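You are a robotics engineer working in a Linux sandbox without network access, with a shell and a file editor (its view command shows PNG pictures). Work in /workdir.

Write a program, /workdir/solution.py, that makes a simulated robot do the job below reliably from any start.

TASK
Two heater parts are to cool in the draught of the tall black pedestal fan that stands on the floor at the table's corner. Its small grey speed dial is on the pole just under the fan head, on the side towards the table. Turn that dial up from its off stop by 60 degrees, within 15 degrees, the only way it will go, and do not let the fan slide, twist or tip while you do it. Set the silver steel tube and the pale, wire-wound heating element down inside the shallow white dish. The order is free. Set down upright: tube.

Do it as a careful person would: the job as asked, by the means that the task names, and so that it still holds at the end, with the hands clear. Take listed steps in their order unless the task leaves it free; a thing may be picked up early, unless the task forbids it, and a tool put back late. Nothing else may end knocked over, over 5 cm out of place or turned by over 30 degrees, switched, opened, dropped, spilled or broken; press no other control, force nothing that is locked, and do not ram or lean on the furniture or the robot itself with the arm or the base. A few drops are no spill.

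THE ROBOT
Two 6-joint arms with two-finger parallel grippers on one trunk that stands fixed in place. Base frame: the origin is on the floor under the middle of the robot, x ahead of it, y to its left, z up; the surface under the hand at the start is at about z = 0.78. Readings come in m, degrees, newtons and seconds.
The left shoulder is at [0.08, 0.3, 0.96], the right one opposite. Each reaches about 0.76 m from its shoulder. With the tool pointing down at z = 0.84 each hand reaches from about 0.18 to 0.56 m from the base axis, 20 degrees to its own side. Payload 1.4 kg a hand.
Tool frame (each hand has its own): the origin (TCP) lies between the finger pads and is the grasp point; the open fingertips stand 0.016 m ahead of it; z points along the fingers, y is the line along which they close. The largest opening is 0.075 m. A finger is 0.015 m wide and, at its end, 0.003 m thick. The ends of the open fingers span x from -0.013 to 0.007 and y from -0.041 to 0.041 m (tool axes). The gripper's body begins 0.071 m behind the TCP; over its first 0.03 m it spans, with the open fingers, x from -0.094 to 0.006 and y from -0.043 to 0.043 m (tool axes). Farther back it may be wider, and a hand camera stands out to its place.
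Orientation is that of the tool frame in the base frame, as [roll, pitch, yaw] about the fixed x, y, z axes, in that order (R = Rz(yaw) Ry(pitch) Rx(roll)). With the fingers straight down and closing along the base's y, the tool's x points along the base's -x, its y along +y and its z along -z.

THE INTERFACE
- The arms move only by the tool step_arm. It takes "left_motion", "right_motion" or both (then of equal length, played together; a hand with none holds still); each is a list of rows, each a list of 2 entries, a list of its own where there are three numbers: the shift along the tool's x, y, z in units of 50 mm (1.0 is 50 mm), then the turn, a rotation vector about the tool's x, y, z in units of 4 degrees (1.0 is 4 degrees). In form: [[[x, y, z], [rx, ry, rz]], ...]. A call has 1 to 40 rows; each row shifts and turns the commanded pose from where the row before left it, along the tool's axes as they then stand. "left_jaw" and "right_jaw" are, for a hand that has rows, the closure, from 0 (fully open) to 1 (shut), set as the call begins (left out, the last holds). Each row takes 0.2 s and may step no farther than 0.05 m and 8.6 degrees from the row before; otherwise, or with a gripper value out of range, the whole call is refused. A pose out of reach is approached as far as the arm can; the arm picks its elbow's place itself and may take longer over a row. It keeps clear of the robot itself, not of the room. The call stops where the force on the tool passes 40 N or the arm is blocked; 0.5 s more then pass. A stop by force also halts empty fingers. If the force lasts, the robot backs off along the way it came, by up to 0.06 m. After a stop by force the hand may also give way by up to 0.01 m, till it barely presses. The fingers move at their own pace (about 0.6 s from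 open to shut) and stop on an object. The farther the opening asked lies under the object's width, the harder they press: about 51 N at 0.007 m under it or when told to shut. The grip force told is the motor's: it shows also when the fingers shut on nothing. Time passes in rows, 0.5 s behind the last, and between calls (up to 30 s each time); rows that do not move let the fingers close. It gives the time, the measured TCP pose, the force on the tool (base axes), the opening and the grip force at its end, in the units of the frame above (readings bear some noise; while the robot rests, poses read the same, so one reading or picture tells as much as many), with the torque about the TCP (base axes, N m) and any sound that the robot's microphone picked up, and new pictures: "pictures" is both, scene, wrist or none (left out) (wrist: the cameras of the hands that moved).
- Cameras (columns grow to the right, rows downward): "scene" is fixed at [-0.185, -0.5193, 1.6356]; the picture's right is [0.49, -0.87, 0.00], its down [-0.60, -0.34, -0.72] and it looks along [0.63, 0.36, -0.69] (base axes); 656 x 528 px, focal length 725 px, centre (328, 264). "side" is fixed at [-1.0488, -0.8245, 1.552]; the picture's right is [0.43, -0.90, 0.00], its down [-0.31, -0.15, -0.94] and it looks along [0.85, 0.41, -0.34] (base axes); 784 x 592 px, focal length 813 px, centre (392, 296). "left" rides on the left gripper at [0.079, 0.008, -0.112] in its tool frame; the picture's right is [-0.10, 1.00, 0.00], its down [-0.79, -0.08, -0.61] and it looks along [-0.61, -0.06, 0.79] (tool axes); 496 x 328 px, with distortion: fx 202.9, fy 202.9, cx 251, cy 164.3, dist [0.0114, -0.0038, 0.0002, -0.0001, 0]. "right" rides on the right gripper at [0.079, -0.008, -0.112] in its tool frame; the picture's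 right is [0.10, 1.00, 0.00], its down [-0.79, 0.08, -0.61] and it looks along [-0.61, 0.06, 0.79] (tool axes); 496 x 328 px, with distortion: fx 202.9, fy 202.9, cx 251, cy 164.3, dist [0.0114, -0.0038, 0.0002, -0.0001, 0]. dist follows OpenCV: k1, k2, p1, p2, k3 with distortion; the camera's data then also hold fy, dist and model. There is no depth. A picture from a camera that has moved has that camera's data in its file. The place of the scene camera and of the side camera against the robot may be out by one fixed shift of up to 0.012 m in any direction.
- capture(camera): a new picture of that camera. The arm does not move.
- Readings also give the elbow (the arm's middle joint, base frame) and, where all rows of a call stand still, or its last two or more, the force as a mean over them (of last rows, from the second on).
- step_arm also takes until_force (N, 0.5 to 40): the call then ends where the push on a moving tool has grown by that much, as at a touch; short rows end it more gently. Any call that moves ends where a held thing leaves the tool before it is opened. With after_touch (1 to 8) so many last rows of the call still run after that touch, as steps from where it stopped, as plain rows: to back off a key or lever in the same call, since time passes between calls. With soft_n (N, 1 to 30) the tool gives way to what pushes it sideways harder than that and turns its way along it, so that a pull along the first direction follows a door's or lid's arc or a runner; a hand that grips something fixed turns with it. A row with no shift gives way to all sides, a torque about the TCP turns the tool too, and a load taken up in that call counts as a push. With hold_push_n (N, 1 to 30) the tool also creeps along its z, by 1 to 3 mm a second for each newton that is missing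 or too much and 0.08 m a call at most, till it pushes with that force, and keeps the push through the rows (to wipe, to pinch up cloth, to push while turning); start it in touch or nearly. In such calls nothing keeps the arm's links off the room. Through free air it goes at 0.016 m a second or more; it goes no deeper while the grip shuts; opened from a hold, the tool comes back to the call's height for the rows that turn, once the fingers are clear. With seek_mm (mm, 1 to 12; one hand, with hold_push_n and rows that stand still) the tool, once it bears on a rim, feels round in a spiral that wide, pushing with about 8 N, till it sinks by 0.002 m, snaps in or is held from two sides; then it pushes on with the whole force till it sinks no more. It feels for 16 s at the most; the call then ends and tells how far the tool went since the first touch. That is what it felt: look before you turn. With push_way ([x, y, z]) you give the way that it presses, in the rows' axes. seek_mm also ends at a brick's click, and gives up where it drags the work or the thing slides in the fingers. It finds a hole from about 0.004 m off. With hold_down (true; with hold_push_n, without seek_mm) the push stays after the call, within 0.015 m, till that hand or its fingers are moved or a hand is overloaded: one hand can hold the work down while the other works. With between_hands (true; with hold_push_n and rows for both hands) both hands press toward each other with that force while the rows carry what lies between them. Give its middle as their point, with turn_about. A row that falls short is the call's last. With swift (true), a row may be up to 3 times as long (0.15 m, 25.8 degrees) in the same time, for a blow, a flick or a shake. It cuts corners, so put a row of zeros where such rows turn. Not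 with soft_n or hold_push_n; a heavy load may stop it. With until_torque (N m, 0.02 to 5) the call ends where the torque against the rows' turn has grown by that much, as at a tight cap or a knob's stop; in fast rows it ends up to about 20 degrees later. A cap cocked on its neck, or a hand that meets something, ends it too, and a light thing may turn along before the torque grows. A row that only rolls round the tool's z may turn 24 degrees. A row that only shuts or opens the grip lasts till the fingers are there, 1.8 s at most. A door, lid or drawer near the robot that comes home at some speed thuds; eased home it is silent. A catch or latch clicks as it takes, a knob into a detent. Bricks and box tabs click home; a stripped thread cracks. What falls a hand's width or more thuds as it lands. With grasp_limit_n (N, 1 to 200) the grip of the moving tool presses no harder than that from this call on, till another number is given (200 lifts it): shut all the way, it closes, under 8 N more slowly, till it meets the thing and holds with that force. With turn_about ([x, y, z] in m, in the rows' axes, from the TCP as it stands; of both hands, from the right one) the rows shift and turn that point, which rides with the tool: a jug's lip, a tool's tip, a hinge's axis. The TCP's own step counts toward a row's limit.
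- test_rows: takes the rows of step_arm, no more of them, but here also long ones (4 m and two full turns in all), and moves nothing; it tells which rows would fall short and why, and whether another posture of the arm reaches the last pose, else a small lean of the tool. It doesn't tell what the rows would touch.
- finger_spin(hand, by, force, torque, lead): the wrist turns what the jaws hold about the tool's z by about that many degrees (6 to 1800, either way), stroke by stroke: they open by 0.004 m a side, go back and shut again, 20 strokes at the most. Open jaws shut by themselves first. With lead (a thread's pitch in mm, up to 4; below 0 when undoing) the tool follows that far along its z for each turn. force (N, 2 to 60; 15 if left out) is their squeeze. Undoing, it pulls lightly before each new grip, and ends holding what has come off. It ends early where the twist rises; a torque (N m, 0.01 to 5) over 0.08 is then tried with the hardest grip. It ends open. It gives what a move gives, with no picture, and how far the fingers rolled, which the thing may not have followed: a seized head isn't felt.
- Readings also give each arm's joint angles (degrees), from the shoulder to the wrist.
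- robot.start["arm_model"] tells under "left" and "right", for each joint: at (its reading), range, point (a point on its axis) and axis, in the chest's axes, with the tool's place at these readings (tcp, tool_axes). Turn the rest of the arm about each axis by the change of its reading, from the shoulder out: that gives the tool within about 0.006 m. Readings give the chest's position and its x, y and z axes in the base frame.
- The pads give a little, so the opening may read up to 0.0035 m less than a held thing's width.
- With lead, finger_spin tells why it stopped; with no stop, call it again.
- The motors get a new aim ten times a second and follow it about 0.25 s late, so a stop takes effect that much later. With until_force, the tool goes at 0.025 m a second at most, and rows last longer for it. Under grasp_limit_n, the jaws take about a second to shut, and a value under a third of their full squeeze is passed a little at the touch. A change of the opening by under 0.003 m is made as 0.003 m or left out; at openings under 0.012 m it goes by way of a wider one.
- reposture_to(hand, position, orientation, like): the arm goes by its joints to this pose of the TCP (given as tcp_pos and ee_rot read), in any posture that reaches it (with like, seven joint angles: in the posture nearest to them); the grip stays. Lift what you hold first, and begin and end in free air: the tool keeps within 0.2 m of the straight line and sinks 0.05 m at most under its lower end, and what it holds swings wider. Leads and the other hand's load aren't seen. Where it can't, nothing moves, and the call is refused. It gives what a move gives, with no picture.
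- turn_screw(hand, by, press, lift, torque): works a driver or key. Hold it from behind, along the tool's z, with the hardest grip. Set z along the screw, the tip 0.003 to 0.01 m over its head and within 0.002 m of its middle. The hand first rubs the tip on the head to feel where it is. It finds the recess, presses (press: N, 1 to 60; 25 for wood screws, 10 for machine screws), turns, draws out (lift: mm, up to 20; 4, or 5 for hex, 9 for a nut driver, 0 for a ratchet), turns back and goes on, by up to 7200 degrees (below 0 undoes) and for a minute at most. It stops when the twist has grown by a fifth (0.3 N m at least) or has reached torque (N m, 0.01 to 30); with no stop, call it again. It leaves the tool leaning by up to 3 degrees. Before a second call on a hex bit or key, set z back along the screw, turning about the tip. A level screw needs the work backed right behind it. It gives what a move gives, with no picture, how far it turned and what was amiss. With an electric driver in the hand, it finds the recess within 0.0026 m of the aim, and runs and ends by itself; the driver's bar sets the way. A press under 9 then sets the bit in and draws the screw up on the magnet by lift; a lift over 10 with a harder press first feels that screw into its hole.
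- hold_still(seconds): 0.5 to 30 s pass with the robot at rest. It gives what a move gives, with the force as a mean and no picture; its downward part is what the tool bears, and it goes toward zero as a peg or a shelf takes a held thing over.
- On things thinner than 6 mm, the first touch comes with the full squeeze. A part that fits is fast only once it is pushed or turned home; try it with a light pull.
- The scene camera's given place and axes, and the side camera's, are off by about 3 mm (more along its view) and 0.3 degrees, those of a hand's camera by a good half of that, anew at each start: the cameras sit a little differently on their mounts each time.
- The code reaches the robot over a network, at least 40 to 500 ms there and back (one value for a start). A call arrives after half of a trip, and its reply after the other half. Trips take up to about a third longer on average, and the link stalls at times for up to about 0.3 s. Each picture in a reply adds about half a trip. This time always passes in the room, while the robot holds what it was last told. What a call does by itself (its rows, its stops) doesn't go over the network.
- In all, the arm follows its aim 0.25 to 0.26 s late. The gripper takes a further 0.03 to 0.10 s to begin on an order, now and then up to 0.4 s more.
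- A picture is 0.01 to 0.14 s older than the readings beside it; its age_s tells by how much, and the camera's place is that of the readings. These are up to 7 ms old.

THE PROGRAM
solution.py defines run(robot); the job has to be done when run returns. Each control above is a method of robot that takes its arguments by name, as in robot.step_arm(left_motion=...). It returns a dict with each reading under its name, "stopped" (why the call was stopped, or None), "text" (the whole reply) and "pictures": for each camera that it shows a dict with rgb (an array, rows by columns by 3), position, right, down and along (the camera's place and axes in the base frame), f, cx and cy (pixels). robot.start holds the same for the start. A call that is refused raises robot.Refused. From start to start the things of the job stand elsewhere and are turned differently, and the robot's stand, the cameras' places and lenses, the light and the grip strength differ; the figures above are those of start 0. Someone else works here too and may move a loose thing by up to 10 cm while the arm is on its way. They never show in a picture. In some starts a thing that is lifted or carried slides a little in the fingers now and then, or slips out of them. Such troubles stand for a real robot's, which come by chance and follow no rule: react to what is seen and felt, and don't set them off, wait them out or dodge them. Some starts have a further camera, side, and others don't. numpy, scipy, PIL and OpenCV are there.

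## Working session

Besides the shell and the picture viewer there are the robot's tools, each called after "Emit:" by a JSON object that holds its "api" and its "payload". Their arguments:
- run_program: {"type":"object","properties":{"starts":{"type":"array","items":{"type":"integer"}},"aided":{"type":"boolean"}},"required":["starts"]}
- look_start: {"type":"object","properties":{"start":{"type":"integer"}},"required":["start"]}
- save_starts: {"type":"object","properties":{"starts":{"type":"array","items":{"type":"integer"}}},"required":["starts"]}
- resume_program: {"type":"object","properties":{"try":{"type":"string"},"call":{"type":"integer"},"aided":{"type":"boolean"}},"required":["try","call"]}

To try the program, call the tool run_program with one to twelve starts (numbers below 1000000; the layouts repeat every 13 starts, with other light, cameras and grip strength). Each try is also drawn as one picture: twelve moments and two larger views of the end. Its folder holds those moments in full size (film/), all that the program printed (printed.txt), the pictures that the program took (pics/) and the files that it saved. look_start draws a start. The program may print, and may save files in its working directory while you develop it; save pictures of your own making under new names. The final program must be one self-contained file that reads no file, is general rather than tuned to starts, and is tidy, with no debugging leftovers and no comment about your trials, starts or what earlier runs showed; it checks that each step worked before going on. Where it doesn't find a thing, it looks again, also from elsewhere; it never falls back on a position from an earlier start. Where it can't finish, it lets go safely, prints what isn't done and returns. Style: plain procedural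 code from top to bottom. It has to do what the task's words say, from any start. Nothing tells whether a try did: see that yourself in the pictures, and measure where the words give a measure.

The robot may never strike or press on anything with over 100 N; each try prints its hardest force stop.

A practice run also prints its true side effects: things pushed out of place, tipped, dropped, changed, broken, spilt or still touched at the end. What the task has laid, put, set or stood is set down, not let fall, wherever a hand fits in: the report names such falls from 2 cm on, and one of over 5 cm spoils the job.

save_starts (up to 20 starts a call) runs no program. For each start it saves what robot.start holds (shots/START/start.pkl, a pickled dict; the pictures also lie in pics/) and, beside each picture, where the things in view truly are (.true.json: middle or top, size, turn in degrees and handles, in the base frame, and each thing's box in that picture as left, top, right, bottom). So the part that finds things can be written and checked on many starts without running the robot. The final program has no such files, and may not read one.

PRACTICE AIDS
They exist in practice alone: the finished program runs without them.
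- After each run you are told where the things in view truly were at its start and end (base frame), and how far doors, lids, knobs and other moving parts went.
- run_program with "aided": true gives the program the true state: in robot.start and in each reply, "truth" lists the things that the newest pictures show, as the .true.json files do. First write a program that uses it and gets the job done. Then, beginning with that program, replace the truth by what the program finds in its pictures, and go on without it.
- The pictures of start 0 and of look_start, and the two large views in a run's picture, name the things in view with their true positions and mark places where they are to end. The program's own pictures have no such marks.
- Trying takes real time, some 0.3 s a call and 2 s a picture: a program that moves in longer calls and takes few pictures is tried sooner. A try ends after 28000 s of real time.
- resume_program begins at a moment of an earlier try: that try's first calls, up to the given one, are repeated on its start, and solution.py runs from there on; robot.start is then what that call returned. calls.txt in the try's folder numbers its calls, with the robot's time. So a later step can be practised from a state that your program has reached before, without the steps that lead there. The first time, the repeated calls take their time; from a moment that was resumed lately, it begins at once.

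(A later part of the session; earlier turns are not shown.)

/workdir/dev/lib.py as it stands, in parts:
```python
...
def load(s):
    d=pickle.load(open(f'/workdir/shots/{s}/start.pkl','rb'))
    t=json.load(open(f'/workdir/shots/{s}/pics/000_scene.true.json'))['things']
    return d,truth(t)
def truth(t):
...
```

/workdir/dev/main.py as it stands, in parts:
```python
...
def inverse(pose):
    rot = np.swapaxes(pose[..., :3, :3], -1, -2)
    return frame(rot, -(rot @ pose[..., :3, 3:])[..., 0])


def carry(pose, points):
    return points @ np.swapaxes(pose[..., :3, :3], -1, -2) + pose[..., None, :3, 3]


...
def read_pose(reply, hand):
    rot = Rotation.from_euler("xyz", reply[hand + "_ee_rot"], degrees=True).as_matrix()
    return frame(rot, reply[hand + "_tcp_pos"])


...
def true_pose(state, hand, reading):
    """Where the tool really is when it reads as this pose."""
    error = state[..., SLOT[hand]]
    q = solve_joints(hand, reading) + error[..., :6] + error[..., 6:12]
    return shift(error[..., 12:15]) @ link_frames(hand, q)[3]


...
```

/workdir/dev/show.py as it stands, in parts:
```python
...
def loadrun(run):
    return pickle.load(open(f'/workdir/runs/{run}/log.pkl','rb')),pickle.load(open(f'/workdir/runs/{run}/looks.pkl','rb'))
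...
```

```bash
cd /workdir; for r in runs/010_start* runs/011_start*; do echo "== $r"; grep -E "^(LOOK|grip|lifted|open|lost|dropped|shut)" $r/debug.txt | awk '/^lifted/{h=1} /^open/{h=0; print substr($0,1,100)} h{print substr($0,1,140)}' | sed -e "s/seen \[[^]]*\]//" | grep -E "LOOK|lifted|lost|dropped" | awk '{printf "%s\n",$0}' | sed -e 's/LOOK \([0-9]*\) call \([0-9]*\) t [0-9.]* */L\1 c\2 /' -e 's/di \[[^]]*\]//' | cut -c1-90; done 2>&1 | head -220
```

```text
== runs/010_start0
lifted t 79.7 None F [-0.6, 0.0, -2.4] w 0.0305 22.4  off [-1.4  0.  45.1] 0.6
L5 c14  el [0, 0, -1] tu [0, 1, 1]
L6 c16  el [3, -2, -5] tu [1, 0, 1]
L7 c18  el [1, 0, -3] tu [1, 0, 1]
lifted t 125.3 None F [0.5, 0.1, -2.3] w 0.0377 25.3  off [-1.7  0.6 46.1] 1.0
L11 c31  el [-1, -2, 0] tu [0, -2, 1]
L12 c33  el [-1, -2, 0] tu [1, 2, 6]
L13 c36  el [0, -1, 0] tu [4, 12, 3]
L14 c39  el [0, -2, 0] tu [2, 9, 4]
L15 c41  el [-1, -2, 0] tu [3, 10, 3]
== runs/010_start1
lifted t 96.9 None F [2.7, -1.3, -2.4] w 0.0304 21.9  off [-1.6  0.5 47.3] 0.3
L5 c12  el [0, 2, -2] tu [0, 1, 1]
L6 c14 el [-2, 0, -1] tu [-1, 1, 1]
L7 c16 el [0, -1, 1] tu [-1, 1, 1]
lifted t 152.4 None F [1.8, 2.2, -2.1] w 0.0304 21.0  off [-0.5 -0.2 47.3] 0.5
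L11 c31 el [-1, -1, 1] tu [1, 2, 0]
L12 c33  el [-1, -2, 1] tu [1, 2, 0]
L13 c37  el [2, 0, 2] tu [1, 2, 0]
lifted t 212.1 None F [-1.5, -1.1, -3.5] w 0.037 20.1  off [-2.2  1.2 46.3] 0.9
L17 c53  el [0, 1, 1] tu [2, 1, 0]
L18 c55  el [1, 1, 1] tu [1, -1, 1]
L19 c59  el [0, 1, 1] tu [1, 2, 1]
== runs/010_start5
== runs/010_start6
lifted t 115.9 None F [0.0, 2.5, -3.0] w 0.0304 22.3  off [-0.3  1.3 46.3] 0.7
L8 c20  el [3, 3, 4] tu [4, 3, 1]
L9 c22  el [7, 2, 1] tu [4, 3, 1]
L10 c24  el [6, 0, 0] tu [4, 3, 1]
lifted t 172.9 None F [0.6, -0.4, -2.9] w 0.0374 25.5  off [-0.5  1.1 49. ] 0.6
L14 c40  el [5, 5, 1] tu [2, 3, 1]
L15 c42  el [3, 5, 1] tu [3, 5, 3]
L16 c45  el [3, 5, 1] tu [6, 6, 2]
== runs/011_start10
lifted t 96.0 None F [1.0, -0.1, -2.9] w 0.0304 22.4  off [-0.9  0.2 47.7] 0.3
L7 c17  el [1, -2, 0] tu [-1, 0, 0]
L8 c19  el [-2, -1, 1] tu [-1, 0, 0]
L9 c21  el [-3, 0, 0] tu [-1, 0, 0]
lifted t 148.9 None F [0.5, 0.1, -2.5] w 0.0364 23.8  off [-1.7 -0.2 45. ] 0.6
L13 c35  el [-1, 0, 0] tu [0, -2, 30]
L14 c37  el [-1, 0, 0] tu [-2, -4, 31]
lost t 163.3 None F [-4.6, 0.7, 7.1] w 0.0364 24.1 
L15 c40  el [-1, 0, 0] tu [-4, -2, 28]
lost t 171.4 None F [-2.5, 0.3, 14.2] w 0.0364 23.7 
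lost t 172.5 stopped in row 2 (right hand): the force on the tool passed its limit at 53 N
== runs/011_start11
lifted t 78.1 None F [-2.0, 1.7, -3.1] w 0.0304 22.7  off [-2.2  1.5 47.1] 0.9
L5 c13  el [1, -2, 0] tu [2, -2, 1]
L6 c15  el [3, 2, 25] tu [2, -3, 1]
lost t 96.9 None F [0.5, -0.6, 6.4] w 0.0299 24.9 
L7 c19  el [1, 0, 24] tu [2, -2, 1]
lost t 105.3 None F [-8.7, 1.4, 11.9] w 0.0299 25.0 
lifted t 141.3 None F [0.3, 0.9, -3.3] w 0.0372 24.4  off [-0.5  0.2 47.4] 0.5
L11 c34  el [2, -4, 1] tu [4, -2, 0]
L12 c36  el [1, -3, 1] tu [3, -2, 1]
L13 c38  el [1, -3, 1] tu [3, -2, 1]
== runs/011_start12
lifted t 86.2 None F [0.2, -0.5, -3.1] w 0.038 21.7  off [-4.6 -2.  41. ] 1.3
L6 c15  el [-2, 1, 1] tu [5, 1, -2]
L7 c18  el [-2, 1, 1] tu [5, -3, 0]
L8 c22  el [-1, 1, 1] tu [3, 3, -1]
lifted t 138.7 None F [-0.4, -0.1, -2.7] w 0.03 23.0  off [-5.  -2.6 41.2] 1.2
L12 c36  el [-2, 0, 3] tu [-1, 2, 1]
L13 c39  el [-3, -1, 4] tu [-1, 2, 1]
L14 c41  el [-4, 1, 3] tu [-1, 2, 1]
== runs/011_start13
lifted t 111.1 None F [-0.2, 0.1, -1.9] w 0.0304 24.6  off [-1.1 -0.2 47.7] 0.8
L8 c20  el [3, -5, 0] tu [3, -4, 1]
L9 c22  el [2, -7, 0] tu [3, -4, 1]
L10 c25  el [3, -5, 1] tu [3, -4, 1]
lifted t 169.8 None F [0.4, -0.5, -2.3] w 0.0377 21.6  off [ 0.4  1.2 47.3] 0.5
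L14 c40  el [1, -4, 1] tu [3, -3, 0]
L15 c42  el [1, -4, 1] tu [2, -5, -1]
L16 c46  el [1, -4, 1] tu [4, -2, 0]
== runs/011_start14
lifted t 144.3 None F [3.2, -0.4, -3.8] w 0.0306 21.4  off [-1.   1.4 47.8] 0.7
L7 c17  el [2, -1, 0] tu [3, 0, 1]
L8 c19  el [3, 1, 0] tu [3, 0, 1]
L9 c21  el [1, 0, 1] tu [3, 0, 1]
lifted t 203.2 None F [0.1, -1.3, -3.5] w 0.0367 19.7  off [-1.3  0.7 46.1] 0.6
L13 c36  el [3, -2, 1] tu [3, 0, 0]
L14 c38  el [4, -1, 1] tu [1, -2, 0]
L15 c41  el [3, -1, 1] tu [0, 0, 1]
== runs/011_start2
lifted t 79.5 None F [-1.9, 0.9, -4.5] w 0.0304 21.6  off [-1.3  0.3 47. ] 0.4
L5 c12  el [0, 3, 1] tu [0, -1, 0]
L6 c14  el [3, -7, -2] tu [0, 0, 0]
L7 c17  el [5, -3, -1] tu [1, 0, 0]
lifted t 136.7 None F [0.7, 0.5, -2.7] w 0.0381 21.8  off [-1.4  0.2 45.6] 1.0
L11 c30  el [1, 0, 0] tu [1, 1, 1]
L12 c32  el [2, 0, 0] tu [-3, -4, 2]
L13 c34  el [2, 0, 0] tu [-2, -3, 0]
== runs/011_start20
lifted t 76.2 None F [0.5, 1.2, -3.8] w 0.0381 22.0  off [-3.8 -1.5 44.3] 1.1
L5 c12  el [2, -1, 1] tu [-1, -1, 0]
L6 c14  el [2, -1, 1] tu [0, -1, 3]
L7 c16  el [2, -1, 1] tu [-1, -1, 1]
== runs/011_start3
lifted t 277.5 None F [0.3, 0.4, -2.6] w 0.0306 22.2  off [-2.1  0.3 47.3] 0.5
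L20 c55  el [2, -1, 1] tu [-51, -154, 29]
L21 c57  el [0, 1, 1] tu [-52, -154, 29]
L22 c59  el [0, 3, 0] tu [-51, -154, 29]
== runs/011_start4
lifted t 74.6 None F [-1.4, -0.5, -3.0] w 0.0304 22.2  off [-4.2  0.5 41.7] 1.4
L5 c12  el [-1, 3, 2] tu [1, 2, 0]
L6 c14  el [-1, -1, 1] tu [1, 2, 0]
L7 c18  el [0, 2, 1] tu [1, 2, 0]
lifted t 133.5 None F [-0.3, -0.6, -2.6] w 0.0373 20.6  off [-1.3  1.1 46.4] 0.6
L11 c36  el [0, -1, 0] tu [1, 2, 0]
L12 c38  el [0, -1, 0] tu [-2, -2, 1]
L13 c40  el [0, -1, 0] tu [-1, 0, -1]
== runs/011_start5
lifted t 125.8 None F [-0.9, -1.6, -2.7] w 0.0373 21.8  off [-0.   0.5 46.2] 0.7
L8 c21  el [1, -3, 1] tu [1, 2, 0]
L9 c23  el [1, -3, 1] tu [2, 0, 2]
L10 c27  el [2, -3, 1] tu [1, -1, 1]
lifted t 183.8 None F [1.5, -0.9, -3.2] w 0.0304 21.9  off [-2.9 -0.4 43.2] 1.1
L14 c42  el [-1, -1, 1] tu [3, -2, 1]
L15 c44  el [1, 0, 2] tu [2, -3, 1]
L16 c48  el [0, -1, 0] tu [2, -2, 1]
== runs/011_start7
lifted t 77.3 None F [0.0, 1.0, -2.3] w 0.0305 22.4  off [-0.5 -0.9 46.3] 0.8
L5 c12  el [1, 0, 1] tu [-1, 1, 0]
L6 c14  el [3, 2, 4] tu [0, 3, 0]
L7 c18  el [4, 1, 1] tu [0, 4, 0]
lifted t 132.7 None F [2.9, -0.5, -3.8] w 0.0364 23.0  off [-0.4  1.4 48.7] 0.5
L11 c33  el [-1, 3, 0] tu [1, 3, 32]
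L12 c35  el [0, 3, 1] tu [-1, 1, 39]
lost t 147.1 None F [-1.6, -0.7, 4.8] w 0.0361 21.5 
L13 c38  el [0, 3, 1] tu [-1, 4, 34]
lost t 153.2 stopped in row 10 (right hand): the arm was blocked; the commanded pose is no
== runs/011_start8
lifted t 76.3 None F [0.1, -0.1, -1.8] w 0.0304 22.4  off [-0.8 -0.3 47.4] 0.3
L5 c12  el [-1, 0, 1] tu [0, 1, 1]
L6 c14  el [-2, -2, 2] tu [0, 1, 1]
L7 c18  el [-2, 0, 1] tu [0, 1, 1]
lifted t 129.8 None F [2.4, 0.1, -3.7] w 0.0378 21.6  off [-2.   0.6 46.1] 0.7
L11 c33  el [-1, -1, 1] tu [1, 2, 0]
L12 c35  el [-1, -1, 1] tu [0, -1, 3]
L13 c37  el [-1, -1, 0] tu [-2, 1, 0]
```

```bash
cd /workdir; grep -v "^tally" runs/011_start10/debug.txt | cut -c1-200 | sed -n 60,100p;  cat dev/tv.py dev/lib.py dev/show.py dev/z3.py dev/g5.py
```

```text
down t 171.4 None F [-2.5, 0.3, 14.2] w 0.0364 23.7  off [16.1 -2.1 27.6] 5.5
lost t 172.5 stopped in row 2 (right hand): the force on the tool passed its limit at 53 N (the readings are from after the stop); the commanded pose is now the measured one F [0.0, 1.0, 0.7] w 0.0556
open t 172.5 stopped in row 2 (right hand): the force on the tool passed its limit at 53 N (the readings are from after the stop); the commanded pose is now the measured one F [0.0, 1.0, 0.7] w 0.0556
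find dish [ 0.55  -0.416 10.808  0.781 -0.076 -0.002] 78 [136. 153.] [77, 78, 78, 77]
find element [  0.493  -0.43  115.735   0.785   0.025  -0.081] 36 [56. 69.] [36, -10, -14, -11]
find tube [  0.607  -0.386 -93.609   0.785  -0.081   0.017] 6 [24. 58.] [6, 2, 2, 6]
LOOK 16 call 47 t 182.7 seen ['be', 'fa', 'tu', 'di', 'el']  di [-2, -1, 1] el [-2, -2, 1] tu [-2, 0, 0]
fan [116. 170.] [  0.599   0.199 -60.165  -0.      0.029  -0.018] [-0.1 -0.1  0.1 -0.9 -0.2  0.7 -0.1  0.3  0.3  0.1  0.4 -0.4]
fan [51. 88.] [  0.599   0.199 -60.162  -0.      0.032  -0.018] [-0.1 -0.   0.2 -1.  -0.2  0.7  0.   0.2  0.3  0.3 -0.1 -0.1]
fan [50. 85.] [  0.599   0.199 -60.159  -0.      0.033  -0.017] [-0.1  0.   0.2 -1.1 -0.2  0.7  0.   0.1  0.3  0.4 -0.  -0.2]
fan [35. 74.] [  0.599   0.199 -60.159  -0.      0.032  -0.015] [-0.1  0.   0.3 -1.1 -0.2  0.7  0.1  0.2  0.2  0.5 -0.  -0.2]
shut t 217.9 None F [-4.5, -2.9, 2.0] w 0.0273 31.6  off [ 1.2 -0.2 -1. ] 0.3
swung t 221.2 None F [-7.0, -5.6, -1.7] w 0.0273 31.7  off [ 1.1 -0.6 -0.7] 0.3
shut t 230.7 None F [1.2, 1.0, -0.2] w 0.0276 30.5  off [ 0.6 -0.5 -0.1] 0.1
swung t 233.9 None F [-4.8, -4.6, 0.2] w 0.0276 31.4  off [ 0.5 -0.5 -0.2] 0.3
shut t 242.7 None F [-5.5, -4.3, 1.7] w 0.0276 31.1  off [ 0.2  0.4 -1.1] 0.3
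swung t 245.9 None F [-8.0, -6.3, -1.4] w 0.0276 31.6 click off [ 0.5  0.3 -0.4] 0.3
fan [106. 152.] [  0.599   0.199 -60.157  -0.      0.034  -0.018] [-0.1 -0.   0.3 -1.  -0.2  0.7  0.   0.1  0.3  0.2 -0.1 -0.1]
pointer 55 0.40112845101560546
fan [ 72. 110.] [  0.599   0.199 -60.157  -0.      0.033  -0.024] [-0.1 -0.   0.3 -1.  -0.2  0.7 -0.2  0.3  0.1 -0.   0.3 -0.2]
pointer 57 0.9087058222511708
find tube [ 0.608 -0.385 54.93   0.785 -0.08   0.017] 8 [21. 40.] [8, 8, 8, 8]
LOOK 17 call 80 t 280.1 seen ['be', 'fa', 'tu', 'di', 'el']  di [-2, -1, 1] el [-2, -1, 1] tu [-2, 0, 0]
import main
from main import *
from lib import truth, load, grid, gam, room2base
import pickle, time, sys
np.set_printoptions(precision=3,suppress=True,linewidth=220)
def truth_places(T):
    R,t=room2base(T); n=R@np.array([0.5,-0.8660254,0]); pole=np.array(T['dial']['centre'])-0.0455*n; c=R@[0.25,-0.2597,0]+t
    P={'fan':np.r_[pole[:2],np.degrees(np.arctan2(n[1],n[0]))],'bench':np.r_[c[:2],np.degrees(np.arctan2(R[1,0],R[0,0]))]}
    for k in THINGS:
        if k in T: P[k]=np.r_[T[k]['centre'][:2],T[k]['yaw']]
    P={k:np.r_[v,0 if k=='fan' else TABLE_Z,0,0] for k,v in P.items()}
    return P
def err(name,a,b):
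    per={'dish':180,'element':180,'tube':1e-9}.get(name,360)
    return np.r_[(a[:2]-b[:2])*1000,(a[2]-b[2]+per/2)%per-per/2]
def overlay(view,state,names,k=1,known=None):
    im=cv2.resize(gam(np.clip(np.exp(view['image'])-10,0,255)[:,:,::-1],0.7),None,fx=k,fy=k,interpolation=cv2.INTER_CUBIC)
    im[cv2.resize(view['free'],None,fx=k,fy=k)<0.5]//=2
    for n in names:
        e=visible_edges(state,view,n,known or names)
        if not len(e): continue
        p,nn,o,w=find_edges(view,eyes_of(state,view,n),e,2)
        for a,ww in zip(p,w*np.exp(-(o/1.5)**2)): cv2.circle(im,((a+0.5)*k-0.5).round().astype(int).tolist(),1,(0,255,0) if ww>0.4 else (0,0,255),-1 if k>1 else 1)
    return im
import pickle, json, numpy as np, cv2
def load(s):
    d=pickle.load(open(f'/workdir/shots/{s}/start.pkl','rb'))
    t=json.load(open(f'/workdir/shots/{s}/pics/000_scene.true.json'))['things']
    return d,truth(t)
def truth(t):
    T={}
    for x in t:
        n=x['name']
        if 'dial' in n: T['dial']=x
        elif 'element' in n: T['element']=x
        elif 'tube' in n: T['tube']=x
        elif 'dish' in n and 'centre' in x: T['dish']=x
    return T
def Rz(a):
    c,s=np.cos(a),np.sin(a); return np.array([[c,-s,0],[s,c,0],[0,0,1.]])
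def room2base(T):
    a=T['dial']['axis']; ang=np.round(np.degrees(np.arctan2(a[1],a[0]))/15)*15-120
    R=Rz(np.radians(ang)); t=np.array(T['dial']['centre'])-R@np.array([0.623,0.11,0.955])
    return R,t
def camR(p): return np.array([p['right'],p['down'],p['along']],float)
def proj(p,P):
    q=(np.asarray(P,float)-np.array(p['position']))@camR(p).T
    x=q[...,0]/q[...,2]; y=q[...,1]/q[...,2]
    if 'dist' in p:
        k1,k2,p1,p2,k3=p['dist']; r=x*x+y*y; g=1+k1*r+k2*r*r+k3*r**3
        x,y=x*g+2*p1*x*y+p2*(r+2*x*x),y*g+p1*(r+2*y*y)+2*p2*x*y
    return np.stack([p['f']*x+p['cx'],p.get('fy',p['f'])*y+p['cy']],-1)
def ray(p,uv):
    uv=np.asarray(uv,float); x=(uv[...,0]-p['cx'])/p['f']; y=(uv[...,1]-p['cy'])/p.get('fy',p['f'])
    if 'dist' in p:
        k1,k2=p['dist'][:2]; x0,y0=x,y
        for _ in range(4):
            r=x*x+y*y; g=1+k1*r+k2*r*r; x,y=x0/g,y0/g
    d=np.stack([x,y,np.ones_like(x)],-1)@camR(p); return d/np.linalg.norm(d,axis=-1,keepdims=True)
def onz(p,uv,z):
    d=ray(p,uv); o=np.array(p['position']); return o+d*((z-o[2])/d[...,2])[...,None]
def tri(rays):
    A=np.zeros((3,3));b=np.zeros(3)
    for o,d in rays:
        M=np.eye(3)-np.outer(d,d); A+=M; b+=M@o
    x=np.linalg.solve(A,b); return x,[round(float(np.linalg.norm(np.cross(x-o,d))),4) for o,d in rays]
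def draw(im,p,P,col=(0,255,255),k=1,closed=False,off=(0,0)):
    P=np.asarray(P,float)
    z=(P-np.array(p['position']))@np.array(p['along'])
    uv=(proj(p,P)-np.array(off)+0.5)*k-0.5
    n=len(P)
    for i in range(n if closed else n-1):
        j=(i+1)%n
        if z[i]>0.02 and z[j]>0.02 and np.abs(uv[[i,j]]).max()<2e4:
            cv2.line(im,tuple(np.round(uv[i]*16).astype(int).tolist()),tuple(np.round(uv[j]*16).astype(int).tolist()),col,1,cv2.LINE_AA,4)
def gam(im,g=0.6): return (255*(im/255.)**g).astype(np.uint8)
def grid(ims,n):
    H=max(i.shape[0] for i in ims); W=max(i.shape[1] for i in ims)
    M=np.zeros((H*((len(ims)+n-1)//n),W*n,3),np.uint8)
    for k,i in enumerate(ims): M[k//n*H:k//n*H+i.shape[0],k%n*W:k%n*W+i.shape[1]]=i
    return M
n0=np.array([0.5,-0.8660254,0]); u0=np.array([0.8660254,0.5,0]); zz=np.array([0,0,1.])
def circ(c,a,b,r,N=48):
    t=np.linspace(0,2*np.pi,N+1)[:,None]; return c+r*(np.cos(t)*a+np.sin(t)*b)
def box(c,ax,h,N=6):
    L=[]
    for i in range(3):
        j,k=(i+1)%3,(i+2)%3
        for a in(-1,1):
            for b in(-1,1):
                o=c+a*h[j]*ax[j]+b*h[k]*ax[k]; L.append(np.linspace(o-h[i]*ax[i],o+h[i]*ax[i],N))
    return L
def truth_curves(T):
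    R,t=room2base(T); I=np.eye(3)
    D=np.array([0.623,0.11,0.955]); pole=D-0.053*n0; pole[2]=0
    C=[circ(pole+0.02*zz,n0,u0,0.2),np.linspace(pole,pole+1.18*zz,30),circ(D+0.005*n0,u0,zz,0.014),np.linspace([1.5,-0.252,0.78],[0.25,-0.252,0.78],30),np.linspace([0.25,-0.252,0.78],[0.25,-0.62,0.78],30)]
    C=[c@R.T+t for c in C]
    for k in('element','dish'):
        if k in T: C+=box(np.array(T[k]['centre']),Rz(np.radians(T[k]['yaw'])).T,np.array(T[k]['size'])/2)
    if 'tube' in T:
        c=np.array(T['tube']['centre'])
        C+=[circ(c+0.0475*zz,I[0],I[1],0.0175),circ(c-0.0475*zz,I[0],I[1],0.019)]
    return C
from tv import *
def loadrun(run):
    return pickle.load(open(f'/workdir/runs/{run}/log.pkl','rb')),pickle.load(open(f'/workdir/runs/{run}/looks.pkl','rb'))
if __name__=='__main__':
    L,K=loadrun(sys.argv[1]); ims=[]
    for a in sys.argv[2:]:
        i,_,cam=a.partition(':'); k=K[int(i)]; r=L[k['call']][2]
        cam=cam or [h for h in HANDS if h in r['pictures']][0]
        im=overlay(make_view(r,cam),k['state'],k['known'],k=1.0 if cam not in HANDS else 1.2); cv2.putText(im,a,(5,20),0,.6,(0,255,255)); ims.append(im)
    cv2.imwrite('/workdir/v/a.png',grid(ims,min(3,len(ims))))
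from show import *
ims=[]
for a in sys.argv[1:]:
    run,i=a.split(':'); L,K=loadrun(run); k=K[int(i)]; r=L[k['call']][2]; v=make_view(r,'right'); z=3; box=(170,0,330,240); name=k['held']
    im=r['pictures']['right']['rgb'][box[1]:box[3],box[0]:box[2],::-1]
    im=cv2.resize(gam(im,.7),None,fx=z,fy=z,interpolation=cv2.INTER_CUBIC)
    st=k['before']['belief'][0]; e=visible_edges(st,v,name,[name]); p,nn,o,w=find_edges(v,eyes_of(st,v,name),e,2)
    for pp,ww in zip(p,w*np.exp(-(o/1.5)**2)): cv2.circle(im,((pp-box[:2]+.5)*z-.5).round().astype(int).tolist(),2,(0,255,0) if ww>.4 else (0,0,255),-1)
    ims.append(im)
cv2.imwrite('/workdir/v/a.png',grid(ims,4))
# replay in-hand looks with the true grip, and with false grips (simulated slides)
from show import *
D=[]; main.debug=lambda *a,**k: D.append(a)
for run in sys.argv[1:]:
    L,K=loadrun(run); first=None
    for i,k in enumerate(K):
        if not k['held']: first=None; continue
        r=L[k['call']][2]; job=dict(k['before']); job['reply']=r; name=k['held']
        if first is None:
            c=max(j for j in range(k['call']) if L[j][1].get('grasp_limit_n')); st=K[i-1]['state']
            first=inverse(place_of(st,name))@true_pose(st,'right',read_pose(L[c][2],'right'))
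        views=[make_view(r,c) for c in r['pictures']]; out=''
        for sl in (np.eye(4),shift([.006,0,-.006]),frame(turn(Y,-10),0*Z),frame(turn(Y,8),[-.004,0,.008])):
            j=dict(job); j['grip']=first@sl; gauge_grip(j,'right',views); d=D[-1]
            e=inverse(first)@j['grip']; out+=' | %d>%d %3.0fmm %2.0fd'%(d[1],d[2],apart(np.eye(4),e)[0]*1000,apart(np.eye(4),e)[1])
        print(run[4:],i,name[:2],'tilt %2.0f'%np.degrees(np.arccos(-first[2,2])),out,flush=True)
```

```bash
cd /workdir/dev; cat > s1.py <<'E'
from show import *
for run in sys.argv[1:]:
    L,K=loadrun(run); print('==',run)
    name=None
    for i,(n,k,r) in enumerate(L):
        held=[kk['held'] for kk in K if kk['call']==i]
        if k.get('grasp_limit_n')==25: on=True; print(' shut',i,r['t'],r['right_width'],r['right_finger_force'])
        T=truth(r.get('truth',[]))
        if held and held[0] and held[0] in T:
            t=T[held[0]]; kk=[kk for kk in K if kk['call']==i][0]; tool=true_pose(kk['state'],'right',read_pose(r,'right'))
            c=np.array(t['centre'])
            print(i,r['t'],held[0],'w',r['right_width'],r['right_finger_force'],'centre',c,'rel',((c-tool[:3,3])*1000).round(),'tool',(carry(inverse(tool),c[None])[0]*1000).round(),'tilt',np.degrees(np.arccos(-tool[2,2])).round(),{a:b for a,b in t.items() if a in('yaw','tilt','tilt_deg','up')}, r.get('heard'))
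E
python s1.py 011_start7 011_start10 011_start11; python - <<'E'
import pickle
L=pickle.load(open('/workdir/runs/011_start10/log.pkl','rb'))
for i in (32,33,34,35): print(i,L[i][0],{k:(v if 'motion' not in k else len(v)) for k,v in L[i][1].items()},L[i][2]['text'][:700]); print()
print([t for t in L[35][2]['truth'] if 'tube' in t['name']])
E
```

```text
== 011_start7
 shut 10 75.1 0.0305 22.5
12 78.0 element w 0.0305 22.8 centre [ 0.565 -0.29   0.844] rel [ 7.  9. -4.] tool [-4. -3. 11.] tilt 48.0 {'yaw': 66.0, 'tilt': 1} None
14 86.6 element w 0.0305 22.9 centre [ 0.732 -0.416  0.857] rel [ 8. -6. -3.] tool [-4. -4.  9.] tilt 49.0 {'yaw': -15.0, 'tilt': 2} None
18 95.5 element w 0.0305 22.3 centre [ 0.729 -0.411  0.816] rel [10. -5. -4.] tool [-4. -3. 11.] tilt 48.0 {'yaw': -14.0, 'tilt': 1} None
 shut 31 129.9 0.0375 22.3
33 133.5 tube w 0.0364 23.1 centre [ 0.474 -0.393  0.845] rel [ -0.  -3. -55.] tool [48. -2. 26.] tilt 64.0 {'yaw': -25.0, 'tilt': 1} None
35 141.9 tube w 0.0361 21.4 centre [ 0.772 -0.358  0.838] rel [  3.  -3. -58.] tool [51. -3. 28.] tilt 64.0 {'yaw': 29.0, 'tilt': 1} None
38 147.9 tube w 0.0361 21.3 centre [ 0.782 -0.359  0.832] rel [  3.  -3. -57.] tool [52. -3. 24.] tilt 68.0 {'yaw': 28.0, 'tilt': 0} None
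== 011_start10
 shut 15 93.9 0.0304 22.8
17 96.9 element w 0.0304 22.3 centre [ 0.327 -0.341  0.844] rel [-0.  2. -6.] tool [-0.  0.  6.] tilt 19.0 {'yaw': 83.0, 'tilt': 0} None
19 105.7 element w 0.0304 22.7 centre [ 0.534 -0.426  0.847] rel [ 2. -1. -6.] tool [-0.  1.  6.] tilt 19.0 {'yaw': -36.0, 'tilt': 0} None
21 110.7 element w 0.0304 22.4 centre [ 0.536 -0.429  0.814] rel [ 2. -1. -6.] tool [-0.  1.  6.] tilt 19.0 {'yaw': -37.0, 'tilt': 0} None
 shut 33 146.7 0.0367 24.7
35 149.9 tube w 0.0364 24.2 centre [ 0.515 -0.267  0.845] rel [  1.   2. -45.] tool [31.  0. 33.] tilt 47.0 {'yaw': -52.0, 'tilt': 1} None
37 156.9 tube w 0.0364 23.8 centre [ 0.597 -0.39   0.854] rel [  4.   2. -45.] tool [32.  1. 33.] tilt 48.0 {'yaw': -109.0, 'tilt': 1} None
40 164.1 tube w 0.0364 23.9 centre [ 0.607 -0.395  0.832] rel [  5.  -0. -44.] tool [31.  0. 32.] tilt 51.0 {'yaw': -109.0, 'tilt': 3} None
== 011_start11
 shut 11 75.8 0.0304 22.3
13 79.0 element w 0.0304 22.1 centre [ 0.433 -0.465  0.844] rel [ 3.  5. -5.] tool [-1.  3.  7.] tilt 39.0 {'yaw': 31.0, 'tilt': 1} None
15 89.1 element w 0.0299 24.2 centre [ 0.67  -0.437  0.824] rel [  2.  -0. -31.] tool [18.  0. 25.] tilt 39.0 {'yaw': -25.0, 'tilt': 2} None
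19 97.9 element w 0.0299 24.8 centre [ 0.673 -0.435  0.799] rel [  3.  -0. -31.] tool [18.  1. 25.] tilt 40.0 {'yaw': -26.0, 'tilt': 0} None
 shut 32 139.1 0.0372 24.5
34 142.3 tube w 0.0372 23.9 centre [ 0.314 -0.493  0.876] rel [ -4.   2. -17.] tool [10. -4. 14.] tilt 32.0 {'yaw': 135.0, 'tilt': 1} None
36 151.7 tube w 0.0372 24.0 centre [ 0.58  -0.465  0.877] rel [ -4.   3. -18.] tool [11.  4. 14.] tilt 32.0 {'yaw': -90.0, 'tilt': 1} None
38 157.4 tube w 0.0372 25.0 centre [ 0.582 -0.467  0.846] rel [ -3.   2. -18.] tool [11.  3. 14.] tilt 32.0 {'yaw': -90.0, 'tilt': 1} None
32 step_arm {'right_motion': 7} t: 143.4
left_tcp_pos: [0.2988, 0.3115, 1.1334]
left_ee_rot: [-169.8, 49.3, -178.4]
left_contact_force: [-0.3, 0.1, 1.0]
left_ft_torque: [-0.02, 0.09, 0.04]
left_width: 0.0749
left_finger_force: 0.0
left_joint angles: [-15.1, -31.3, 0.0, 101.8, 62.6, 69.7, -9.3]
left_elbow: [-0.0531, 0.27, 1.186]
right_tcp_pos: [0.5163, -0.2672, 0.8427]
right_ee_rot: [179.3, 47.6, -123.6]
right_contact_force: [0.2, -0.4, 2.4]
right_ft_torque: [0.0, 0.01, 0.08]
right_width: 0.0633
right_finger_force: 0.0
right_joint angles: [-6.5, 32.1, 0.0, 102.5, 19.5, 48.5, -53.3]
right_elbow: [0.2189, -0.3179, 1.1841]
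right joints allow a turn about the tool's z of: [180.0, -60.0]
chest position: [-0.0, 0.0, 0.9601]
chest

33 step_arm {'right_motion': 7, 'grasp_limit_n': 25, 'right_jaw': 1.0} t: 146.7
left_tcp_pos: [0.2988, 0.3115, 1.1334]
left_ee_rot: [-169.8, 49.3, -178.4]
left_contact_force: [0.5, -0.2, 0.4]
left_mean force: [0.26, -0.46, 0.29]
left_ft_torque: [-0.01, 0.05, 0.09]
left_width: 0.0749
left_finger_force: 0.0
left_joint angles: [-15.1, -31.3, 0.0, 101.8, 62.6, 69.7, -9.3]
left_elbow: [-0.0531, 0.27, 1.186]
right_tcp_pos: [0.516, -0.267, 0.841]
right_ee_rot: [179.4, 47.4, -123.7]
right_contact_force: [-2.5, -0.3, 1.1]
right_mean force: [-2.24, -0.21, 0.83]
right_ft_torque: [0.02, 0.01, 0.01]
right_width: 0.0367
right_finger_force: 24.7
right_joint angles: [-6.3, 32.2, 0.0, 102.9, 19.1, 48.8, -53.1]
right_elbow: [0.2198, -0.3179, 1.1831]
right joints allow a turn abo

34 step_arm {'right_motion': 8} t: 148.9
left_tcp_pos: [0.2988, 0.3113, 1.1334]
left_ee_rot: [-169.8, 49.3, -178.4]
left_contact_force: [-0.3, 0.1, 1.2]
left_ft_torque: [0.0, 0.05, 0.03]
left_width: 0.0749
left_finger_force: 0.1
left_joint angles: [-15.0, -31.3, 0.0, 101.9, 62.6, 69.7, -9.3]
left_elbow: [-0.053, 0.2699, 1.185]
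right_tcp_pos: [0.5156, -0.2673, 0.8884]
right_ee_rot: [179.4, 46.9, -123.8]
right_contact_force: [0.5, 0.1, -2.5]
right_ft_torque: [0.06, -0.09, 0.03]
right_width: 0.0364
right_finger_force: 23.8
right_joint angles: [-6.2, 27.5, 0.0, 97.9, 28.8, 49.3, -53.0]
right_elbow: [0.2011, -0.3149, 1.194]
right joints allow a turn about the tool's z of: [180.0, -60.0]
chest position: [-0.0, 0.0, 0.9601]
chest

35 step_arm {'right_motion': 1, 'pictures': 'both'} t: 149.9
left_tcp_pos: [0.2988, 0.3113, 1.1334]
left_ee_rot: [-169.8, 49.3, -178.4]
left_contact_force: [-0.5, 0.3, 0.2]
left_mean force: [0.32, 0.05, 0.55]
left_ft_torque: [-0.01, 0.04, 0.04]
left_width: 0.0749
left_finger_force: 0.1
left_joint angles: [-15.0, -31.3, 0.0, 101.9, 62.6, 69.7, -9.3]
left_elbow: [-0.053, 0.2699, 1.185]
right_tcp_pos: [0.5157, -0.2672, 0.8885]
right_ee_rot: [179.4, 46.9, -123.8]
right_contact_force: [0.0, -0.4, -2.3]
right_mean force: [-0.04, -0.22, -2.53]
right_ft_torque: [0.01, -0.04, 0.03]
right_width: 0.0364
right_finger_force: 24.2
right_joint angles: [-6.2, 27.5, 0.0, 97.9, 28.8, 49.3, -53.0]
right_elbow: [0.2011, -0.3149, 1.194]
right joints allow a turn 

[{'name': 'sample heater tube', 'centre': [0.515, -0.267, 0.845], 'size': [0.039, 0.037, 0.095], 'yaw': -52.0, 'tilt': 1, 'foot_top_z': [0.797, 0.893]}]
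```

```bash
cd /workdir/dev; python z3.py 011_start10:13 011_start7:11 011_start7:12 011_start11:5 011_start11:6 011_start11:11 011_start8:11 011_start20:5
```

```text
(no output)
```

View /workdir/v/a.png

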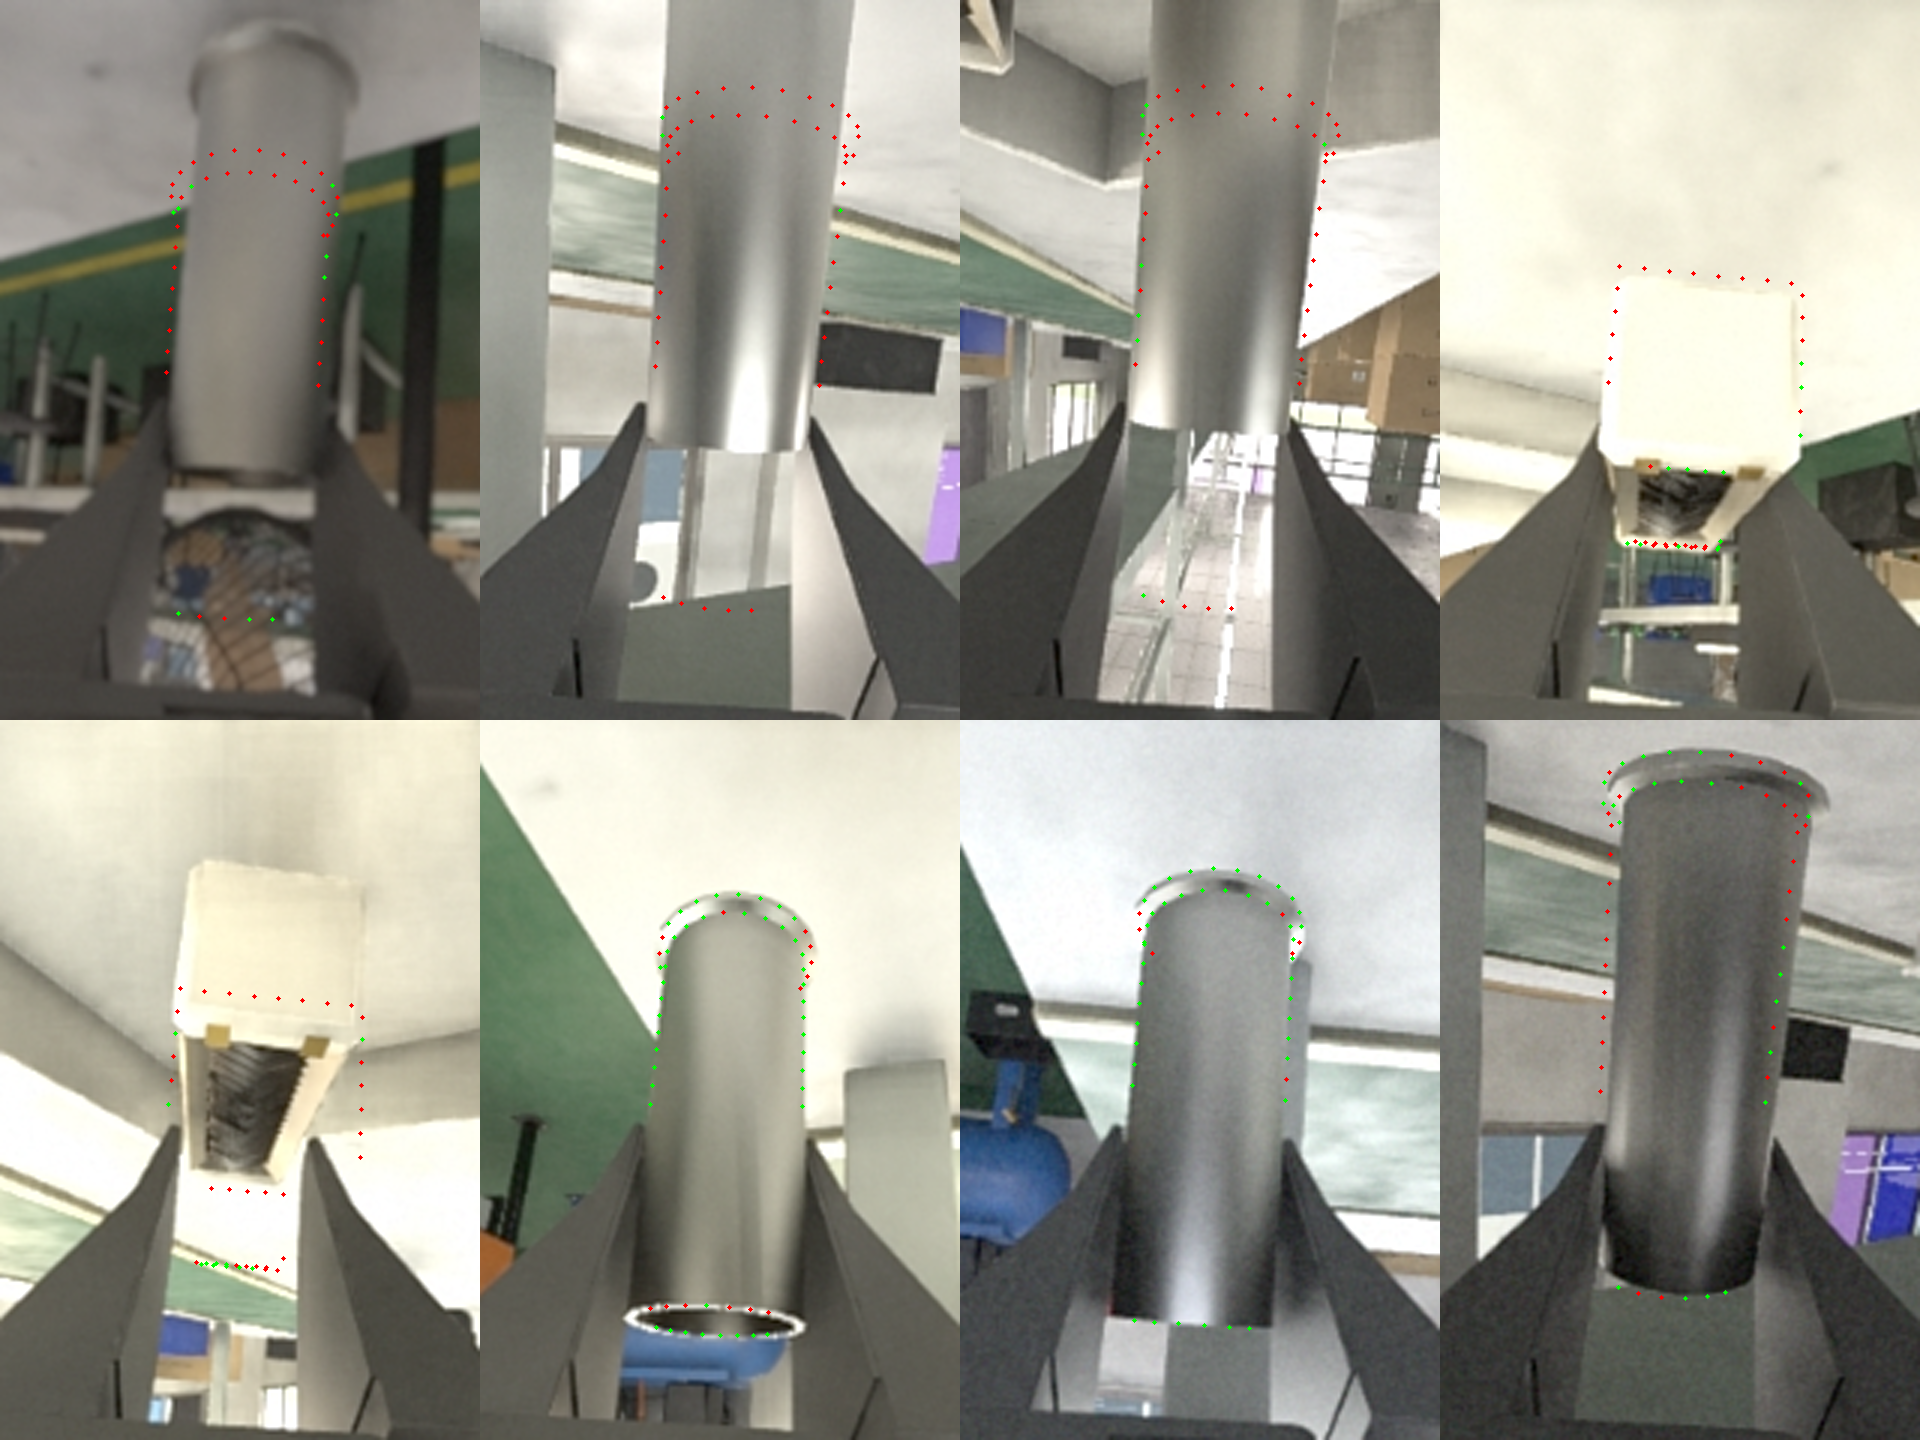

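```bash
cd /workdir/dev; cat > s2.py <<'E'
from show import *
for run in sys.argv[1:]:
    L,K=loadrun(run); out=''; 
    for j,kk in enumerate(K):
        if not kk['held']: continue
        name=kk['held']; i=kk['call']; r=L[i][2]
        if not K[j-1]['held']:
            c=max(m for m in range(i) if L[m][1].get('grasp_limit_n')); st=K[j-1]['state']; T=truth(L[K[j-1]['call']][2]['truth'])
            tool=true_pose(st,'right',read_pose(L[c][2],'right'))
            out+='\n %s %s t%.0f w%.1f z%+.0f'%(run[4:],name[:2],L[c][2]['t'],L[c][2]['right_width']*1000,(T[name]['centre'][2]-tool[2,3])*1000 if name in T else 99)
        T=truth(r.get('truth',[]))
        if name in T:
            tool=true_pose(kk['state'],'right',read_pose(r,'right')); c=np.array(T[name]['centre'])
            out+=' | t%.0f w%.1f z%+.0f tilt%d'%(r['t'],r['right_width']*1000,(c-tool[:3,3])[2]*1000,T[name]['tilt'])
    print(out,end='')
E
python s2.py 010_start{0,1,6} $(ls ../runs | grep ^011); echo; grep -v "^tally" ../runs/011_start11/debug.txt | sed -n 16,36p | cut -c1-170
```

```text
 start0 el t78 w30.5 z-5 | t81 w30.5 z-6 tilt1 | t89 w30.5 z-6 tilt1 | t94 w30.5 z-5 tilt2
 start0 tu t123 w37.7 z-18 | t126 w37.7 z-19 tilt1 | t132 w37.7 z-18 tilt2 | t138 w37.7 z-18 tilt2 | t143 w37.7 z-19 tilt12 | t147 w37.7 z-19 tilt12
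 start1 el t94 w30.4 z-5 | t98 w30.4 z-4 tilt0 | t104 w30.4 z-7 tilt1 | t107 w30.4 z-7 tilt0
 start1 el t150 w30.4 z-6 | t153 w30.4 z-7 tilt1 | t164 w30.4 z-6 tilt0 | t171 w30.4 z-6 tilt0
 start1 tu t210 w37.0 z-20 | t213 w37.0 z-20 tilt1 | t220 w37.0 z-20 tilt3 | t228 w37.0 z-20 tilt1
 start6 el t114 w30.4 z-6 | t117 w30.4 z-4 tilt1 | t125 w30.4 z-4 tilt6 | t129 w30.4 z-5 tilt1
 start6 tu t170 w37.4 z-19 | t174 w37.4 z-19 tilt0 | t182 w37.4 z-19 tilt1 | t187 w37.4 z-19 tilt1
 start10 el t94 w30.4 z-7 | t97 w30.4 z-6 tilt0 | t106 w30.4 z-6 tilt0 | t111 w30.4 z-6 tilt0
 start10 tu t147 w36.7 z-16 | t150 w36.4 z-45 tilt1 | t157 w36.4 z-45 tilt1 | t164 w36.4 z-44 tilt3
 start11 el t76 w30.4 z-5 | t79 w30.4 z-5 tilt1 | t89 w29.9 z-31 tilt2 | t98 w29.9 z-31 tilt0
 start11 tu t139 w37.2 z-18 | t142 w37.2 z-17 tilt1 | t152 w37.2 z-18 tilt1 | t157 w37.2 z-18 tilt1
 start12 tu t84 w38.0 z-31 | t87 w38.0 z-31 tilt2 | t96 w38.0 z-32 tilt4 | t104 w38.0 z-32 tilt3
 start12 el t136 w30.5 z-10 | t140 w30.0 z-26 tilt1 | t150 w30.0 z-25 tilt1 | t155 w30.0 z-25 tilt1
 start13 el t109 w30.4 z-5 | t112 w30.4 z-5 tilt1 | t119 w30.4 z-6 tilt1 | t126 w30.4 z-5 tilt0
 start13 tu t168 w37.7 z-13 | t171 w37.7 z-13 tilt1 | t178 w37.7 z-11 tilt1 | t187 w37.7 z-12 tilt0
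 start14 el t142 w30.6 z-7 | t145 w30.6 z-6 tilt1 | t156 w30.6 z-6 tilt1 | t163 w30.4 z-7 tilt2
 start14 tu t201 w36.7 z-20 | t204 w36.7 z-19 tilt1 | t213 w36.7 z-19 tilt1 | t222 w36.7 z-19 tilt0
 start2 el t77 w30.4 z-5 | t80 w30.4 z-5 tilt1 | t89 w30.4 z-6 tilt1 | t96 w30.4 z-5 tilt2
 start2 tu t134 w38.1 z-16 | t138 w38.1 z-16 tilt1 | t147 w38.1 z-16 tilt1 | t153 w38.1 z-16 tilt0
 start20 tu t74 w38.1 z-29 | t77 w38.1 z-29 tilt1 | t85 w38.1 z-30 tilt0 | t90 w38.1 z-30 tilt0
 start3 el t275 w30.6 z-7 | t278 w30.6 z-7 tilt1 | t286 w30.6 z-6 tilt0 | t292 w30.6 z-6 tilt0
 start4 el t73 w30.4 z-9 | t75 w30.4 z-9 tilt2 | t83 w30.4 z-8 tilt3 | t90 w30.4 z-8 tilt3
 start4 tu t131 w37.3 z-12 | t134 w37.3 z-11 tilt0 | t142 w37.3 z-11 tilt0 | t148 w37.3 z-11 tilt0
 start5 tu t124 w37.3 z-25 | t127 w37.3 z-24 tilt0 | t136 w37.3 z-25 tilt1 | t144 w37.3 z-25 tilt1
 start5 el t182 w30.4 z-8 | t185 w30.4 z-8 tilt1 | t194 w30.4 z-7 tilt1 | t202 w30.4 z-7 tilt0
 start7 el t75 w30.5 z-4 | t78 w30.5 z-4 tilt1 | t87 w30.5 z-3 tilt2 | t96 w30.5 z-4 tilt1
 start7 tu t130 w37.5 z-23 | t134 w36.4 z-55 tilt1 | t142 w36.1 z-58 tilt1 | t148 w36.1 z-57 tilt0
 start8 el t74 w30.4 z-5 | t77 w30.4 z-5 tilt0 | t85 w30.4 z-5 tilt0 | t93 w30.4 z-5 tilt0
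 start8 tu t128 w37.8 z-18 | t131 w37.8 z-18 tilt1 | t138 w37.8 z-18 tilt0 | t143 w37.8 z-17 tilt0
take 0 True t 69.8 None F [-0.5, -1.4, 1.3] w 0.0559 0.1  off [-10.8  -6.9  33.4] 0.6
shut t 75.8 None F [-1.8, 0.4, 2.3] w 0.0304 22.3  off [ 0.6  0.  -1.6] 0.2
lifted t 78.1 None F [-2.0, 1.7, -3.1] w 0.0304 22.7  off [-2.2  1.5 47.1] 0.9
grip 16 17 [35. 61.] [41. 69.] [-5.5 -0.5 -0.4 -3.5 -9.1 -0.4]
find dish [ 0.657 -0.443  7.291  0.779  0.039 -0.002] 73 [133. 196.] [73, 73, 73, 73]
LOOK 5 call 13 t 79.0 seen ['be', 'fa', 'di', 'tu']  di [1, -2, 0] el [1, -2, 0] tu [2, -2, 1]
spot 0.39063935769681646 [[0.51, -0.06, 0.51, 0.2, 0.1, -0.18], [0.61, 0.28, 0.63, -0.67, -0.54, 0.99]]
put [0.048, 0.014] t 79.0 None F [0.7, 0.4, -2.5] w 0.0304 22.1  off [-235.1  -36.5   44.8] 56.7
grip -3 3 [10. 41.] [19. 40.] [-12.    0.2   0.1  -2.1  -8.8   0. ]
LOOK 6 call 15 t 89.1 seen ['be', 'fa', 'di', 'tu']  di [2, -1, 0] el [3, 2, 25] tu [2, -3, 1]
put [0.014] t 89.1 None F [-8.1, 0.6, -0.7] w 0.0299 24.2  off [ 2.4 -3.9 50. ] 0.8
lost t 96.9 None F [0.5, -0.6, 6.4] w 0.0299 24.9 
grip 1 5 [15. 42.] [21. 44.] [-1.3 -0.3  0.  -8.5 -9.3 -0.1]
LOOK 7 call 19 t 97.9 seen ['be', 'fa', 'di', 'tu']  di [1, -1, 0] el [1, 0, 24] tu [2, -2, 1]
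put [] t 97.9 None F [0.1, -0.8, 5.9] w 0.0299 24.8  off [ 4.5 -1.9 25.5] 1.3
down t 102.7 None F [-1.5, -0.2, 10.9] w 0.0299 25.3  off [12.2 -3.6 25.2] 4.3
lost t 105.3 None F [-8.7, 1.4, 11.9] w 0.0299 25.0 
down t 105.3 None F [-8.7, 1.4, 11.9] w 0.0299 25.0  off [12.4 -3.3 24.1] 3.7
open t 107.1 None F [-1.1, -1.1, 8.4] w 0.0478 0.1  off [ 1.8  0.5 -2.4] 0.2
lost t 109.9 None F [5.7, -1.8, -1.6] w 0.0478 0.1 
find dish [ 0.627 -0.44  10.134  0.779  0.067 -0.004] 49 [111. 184.] [48, 49, 47, 47]
```

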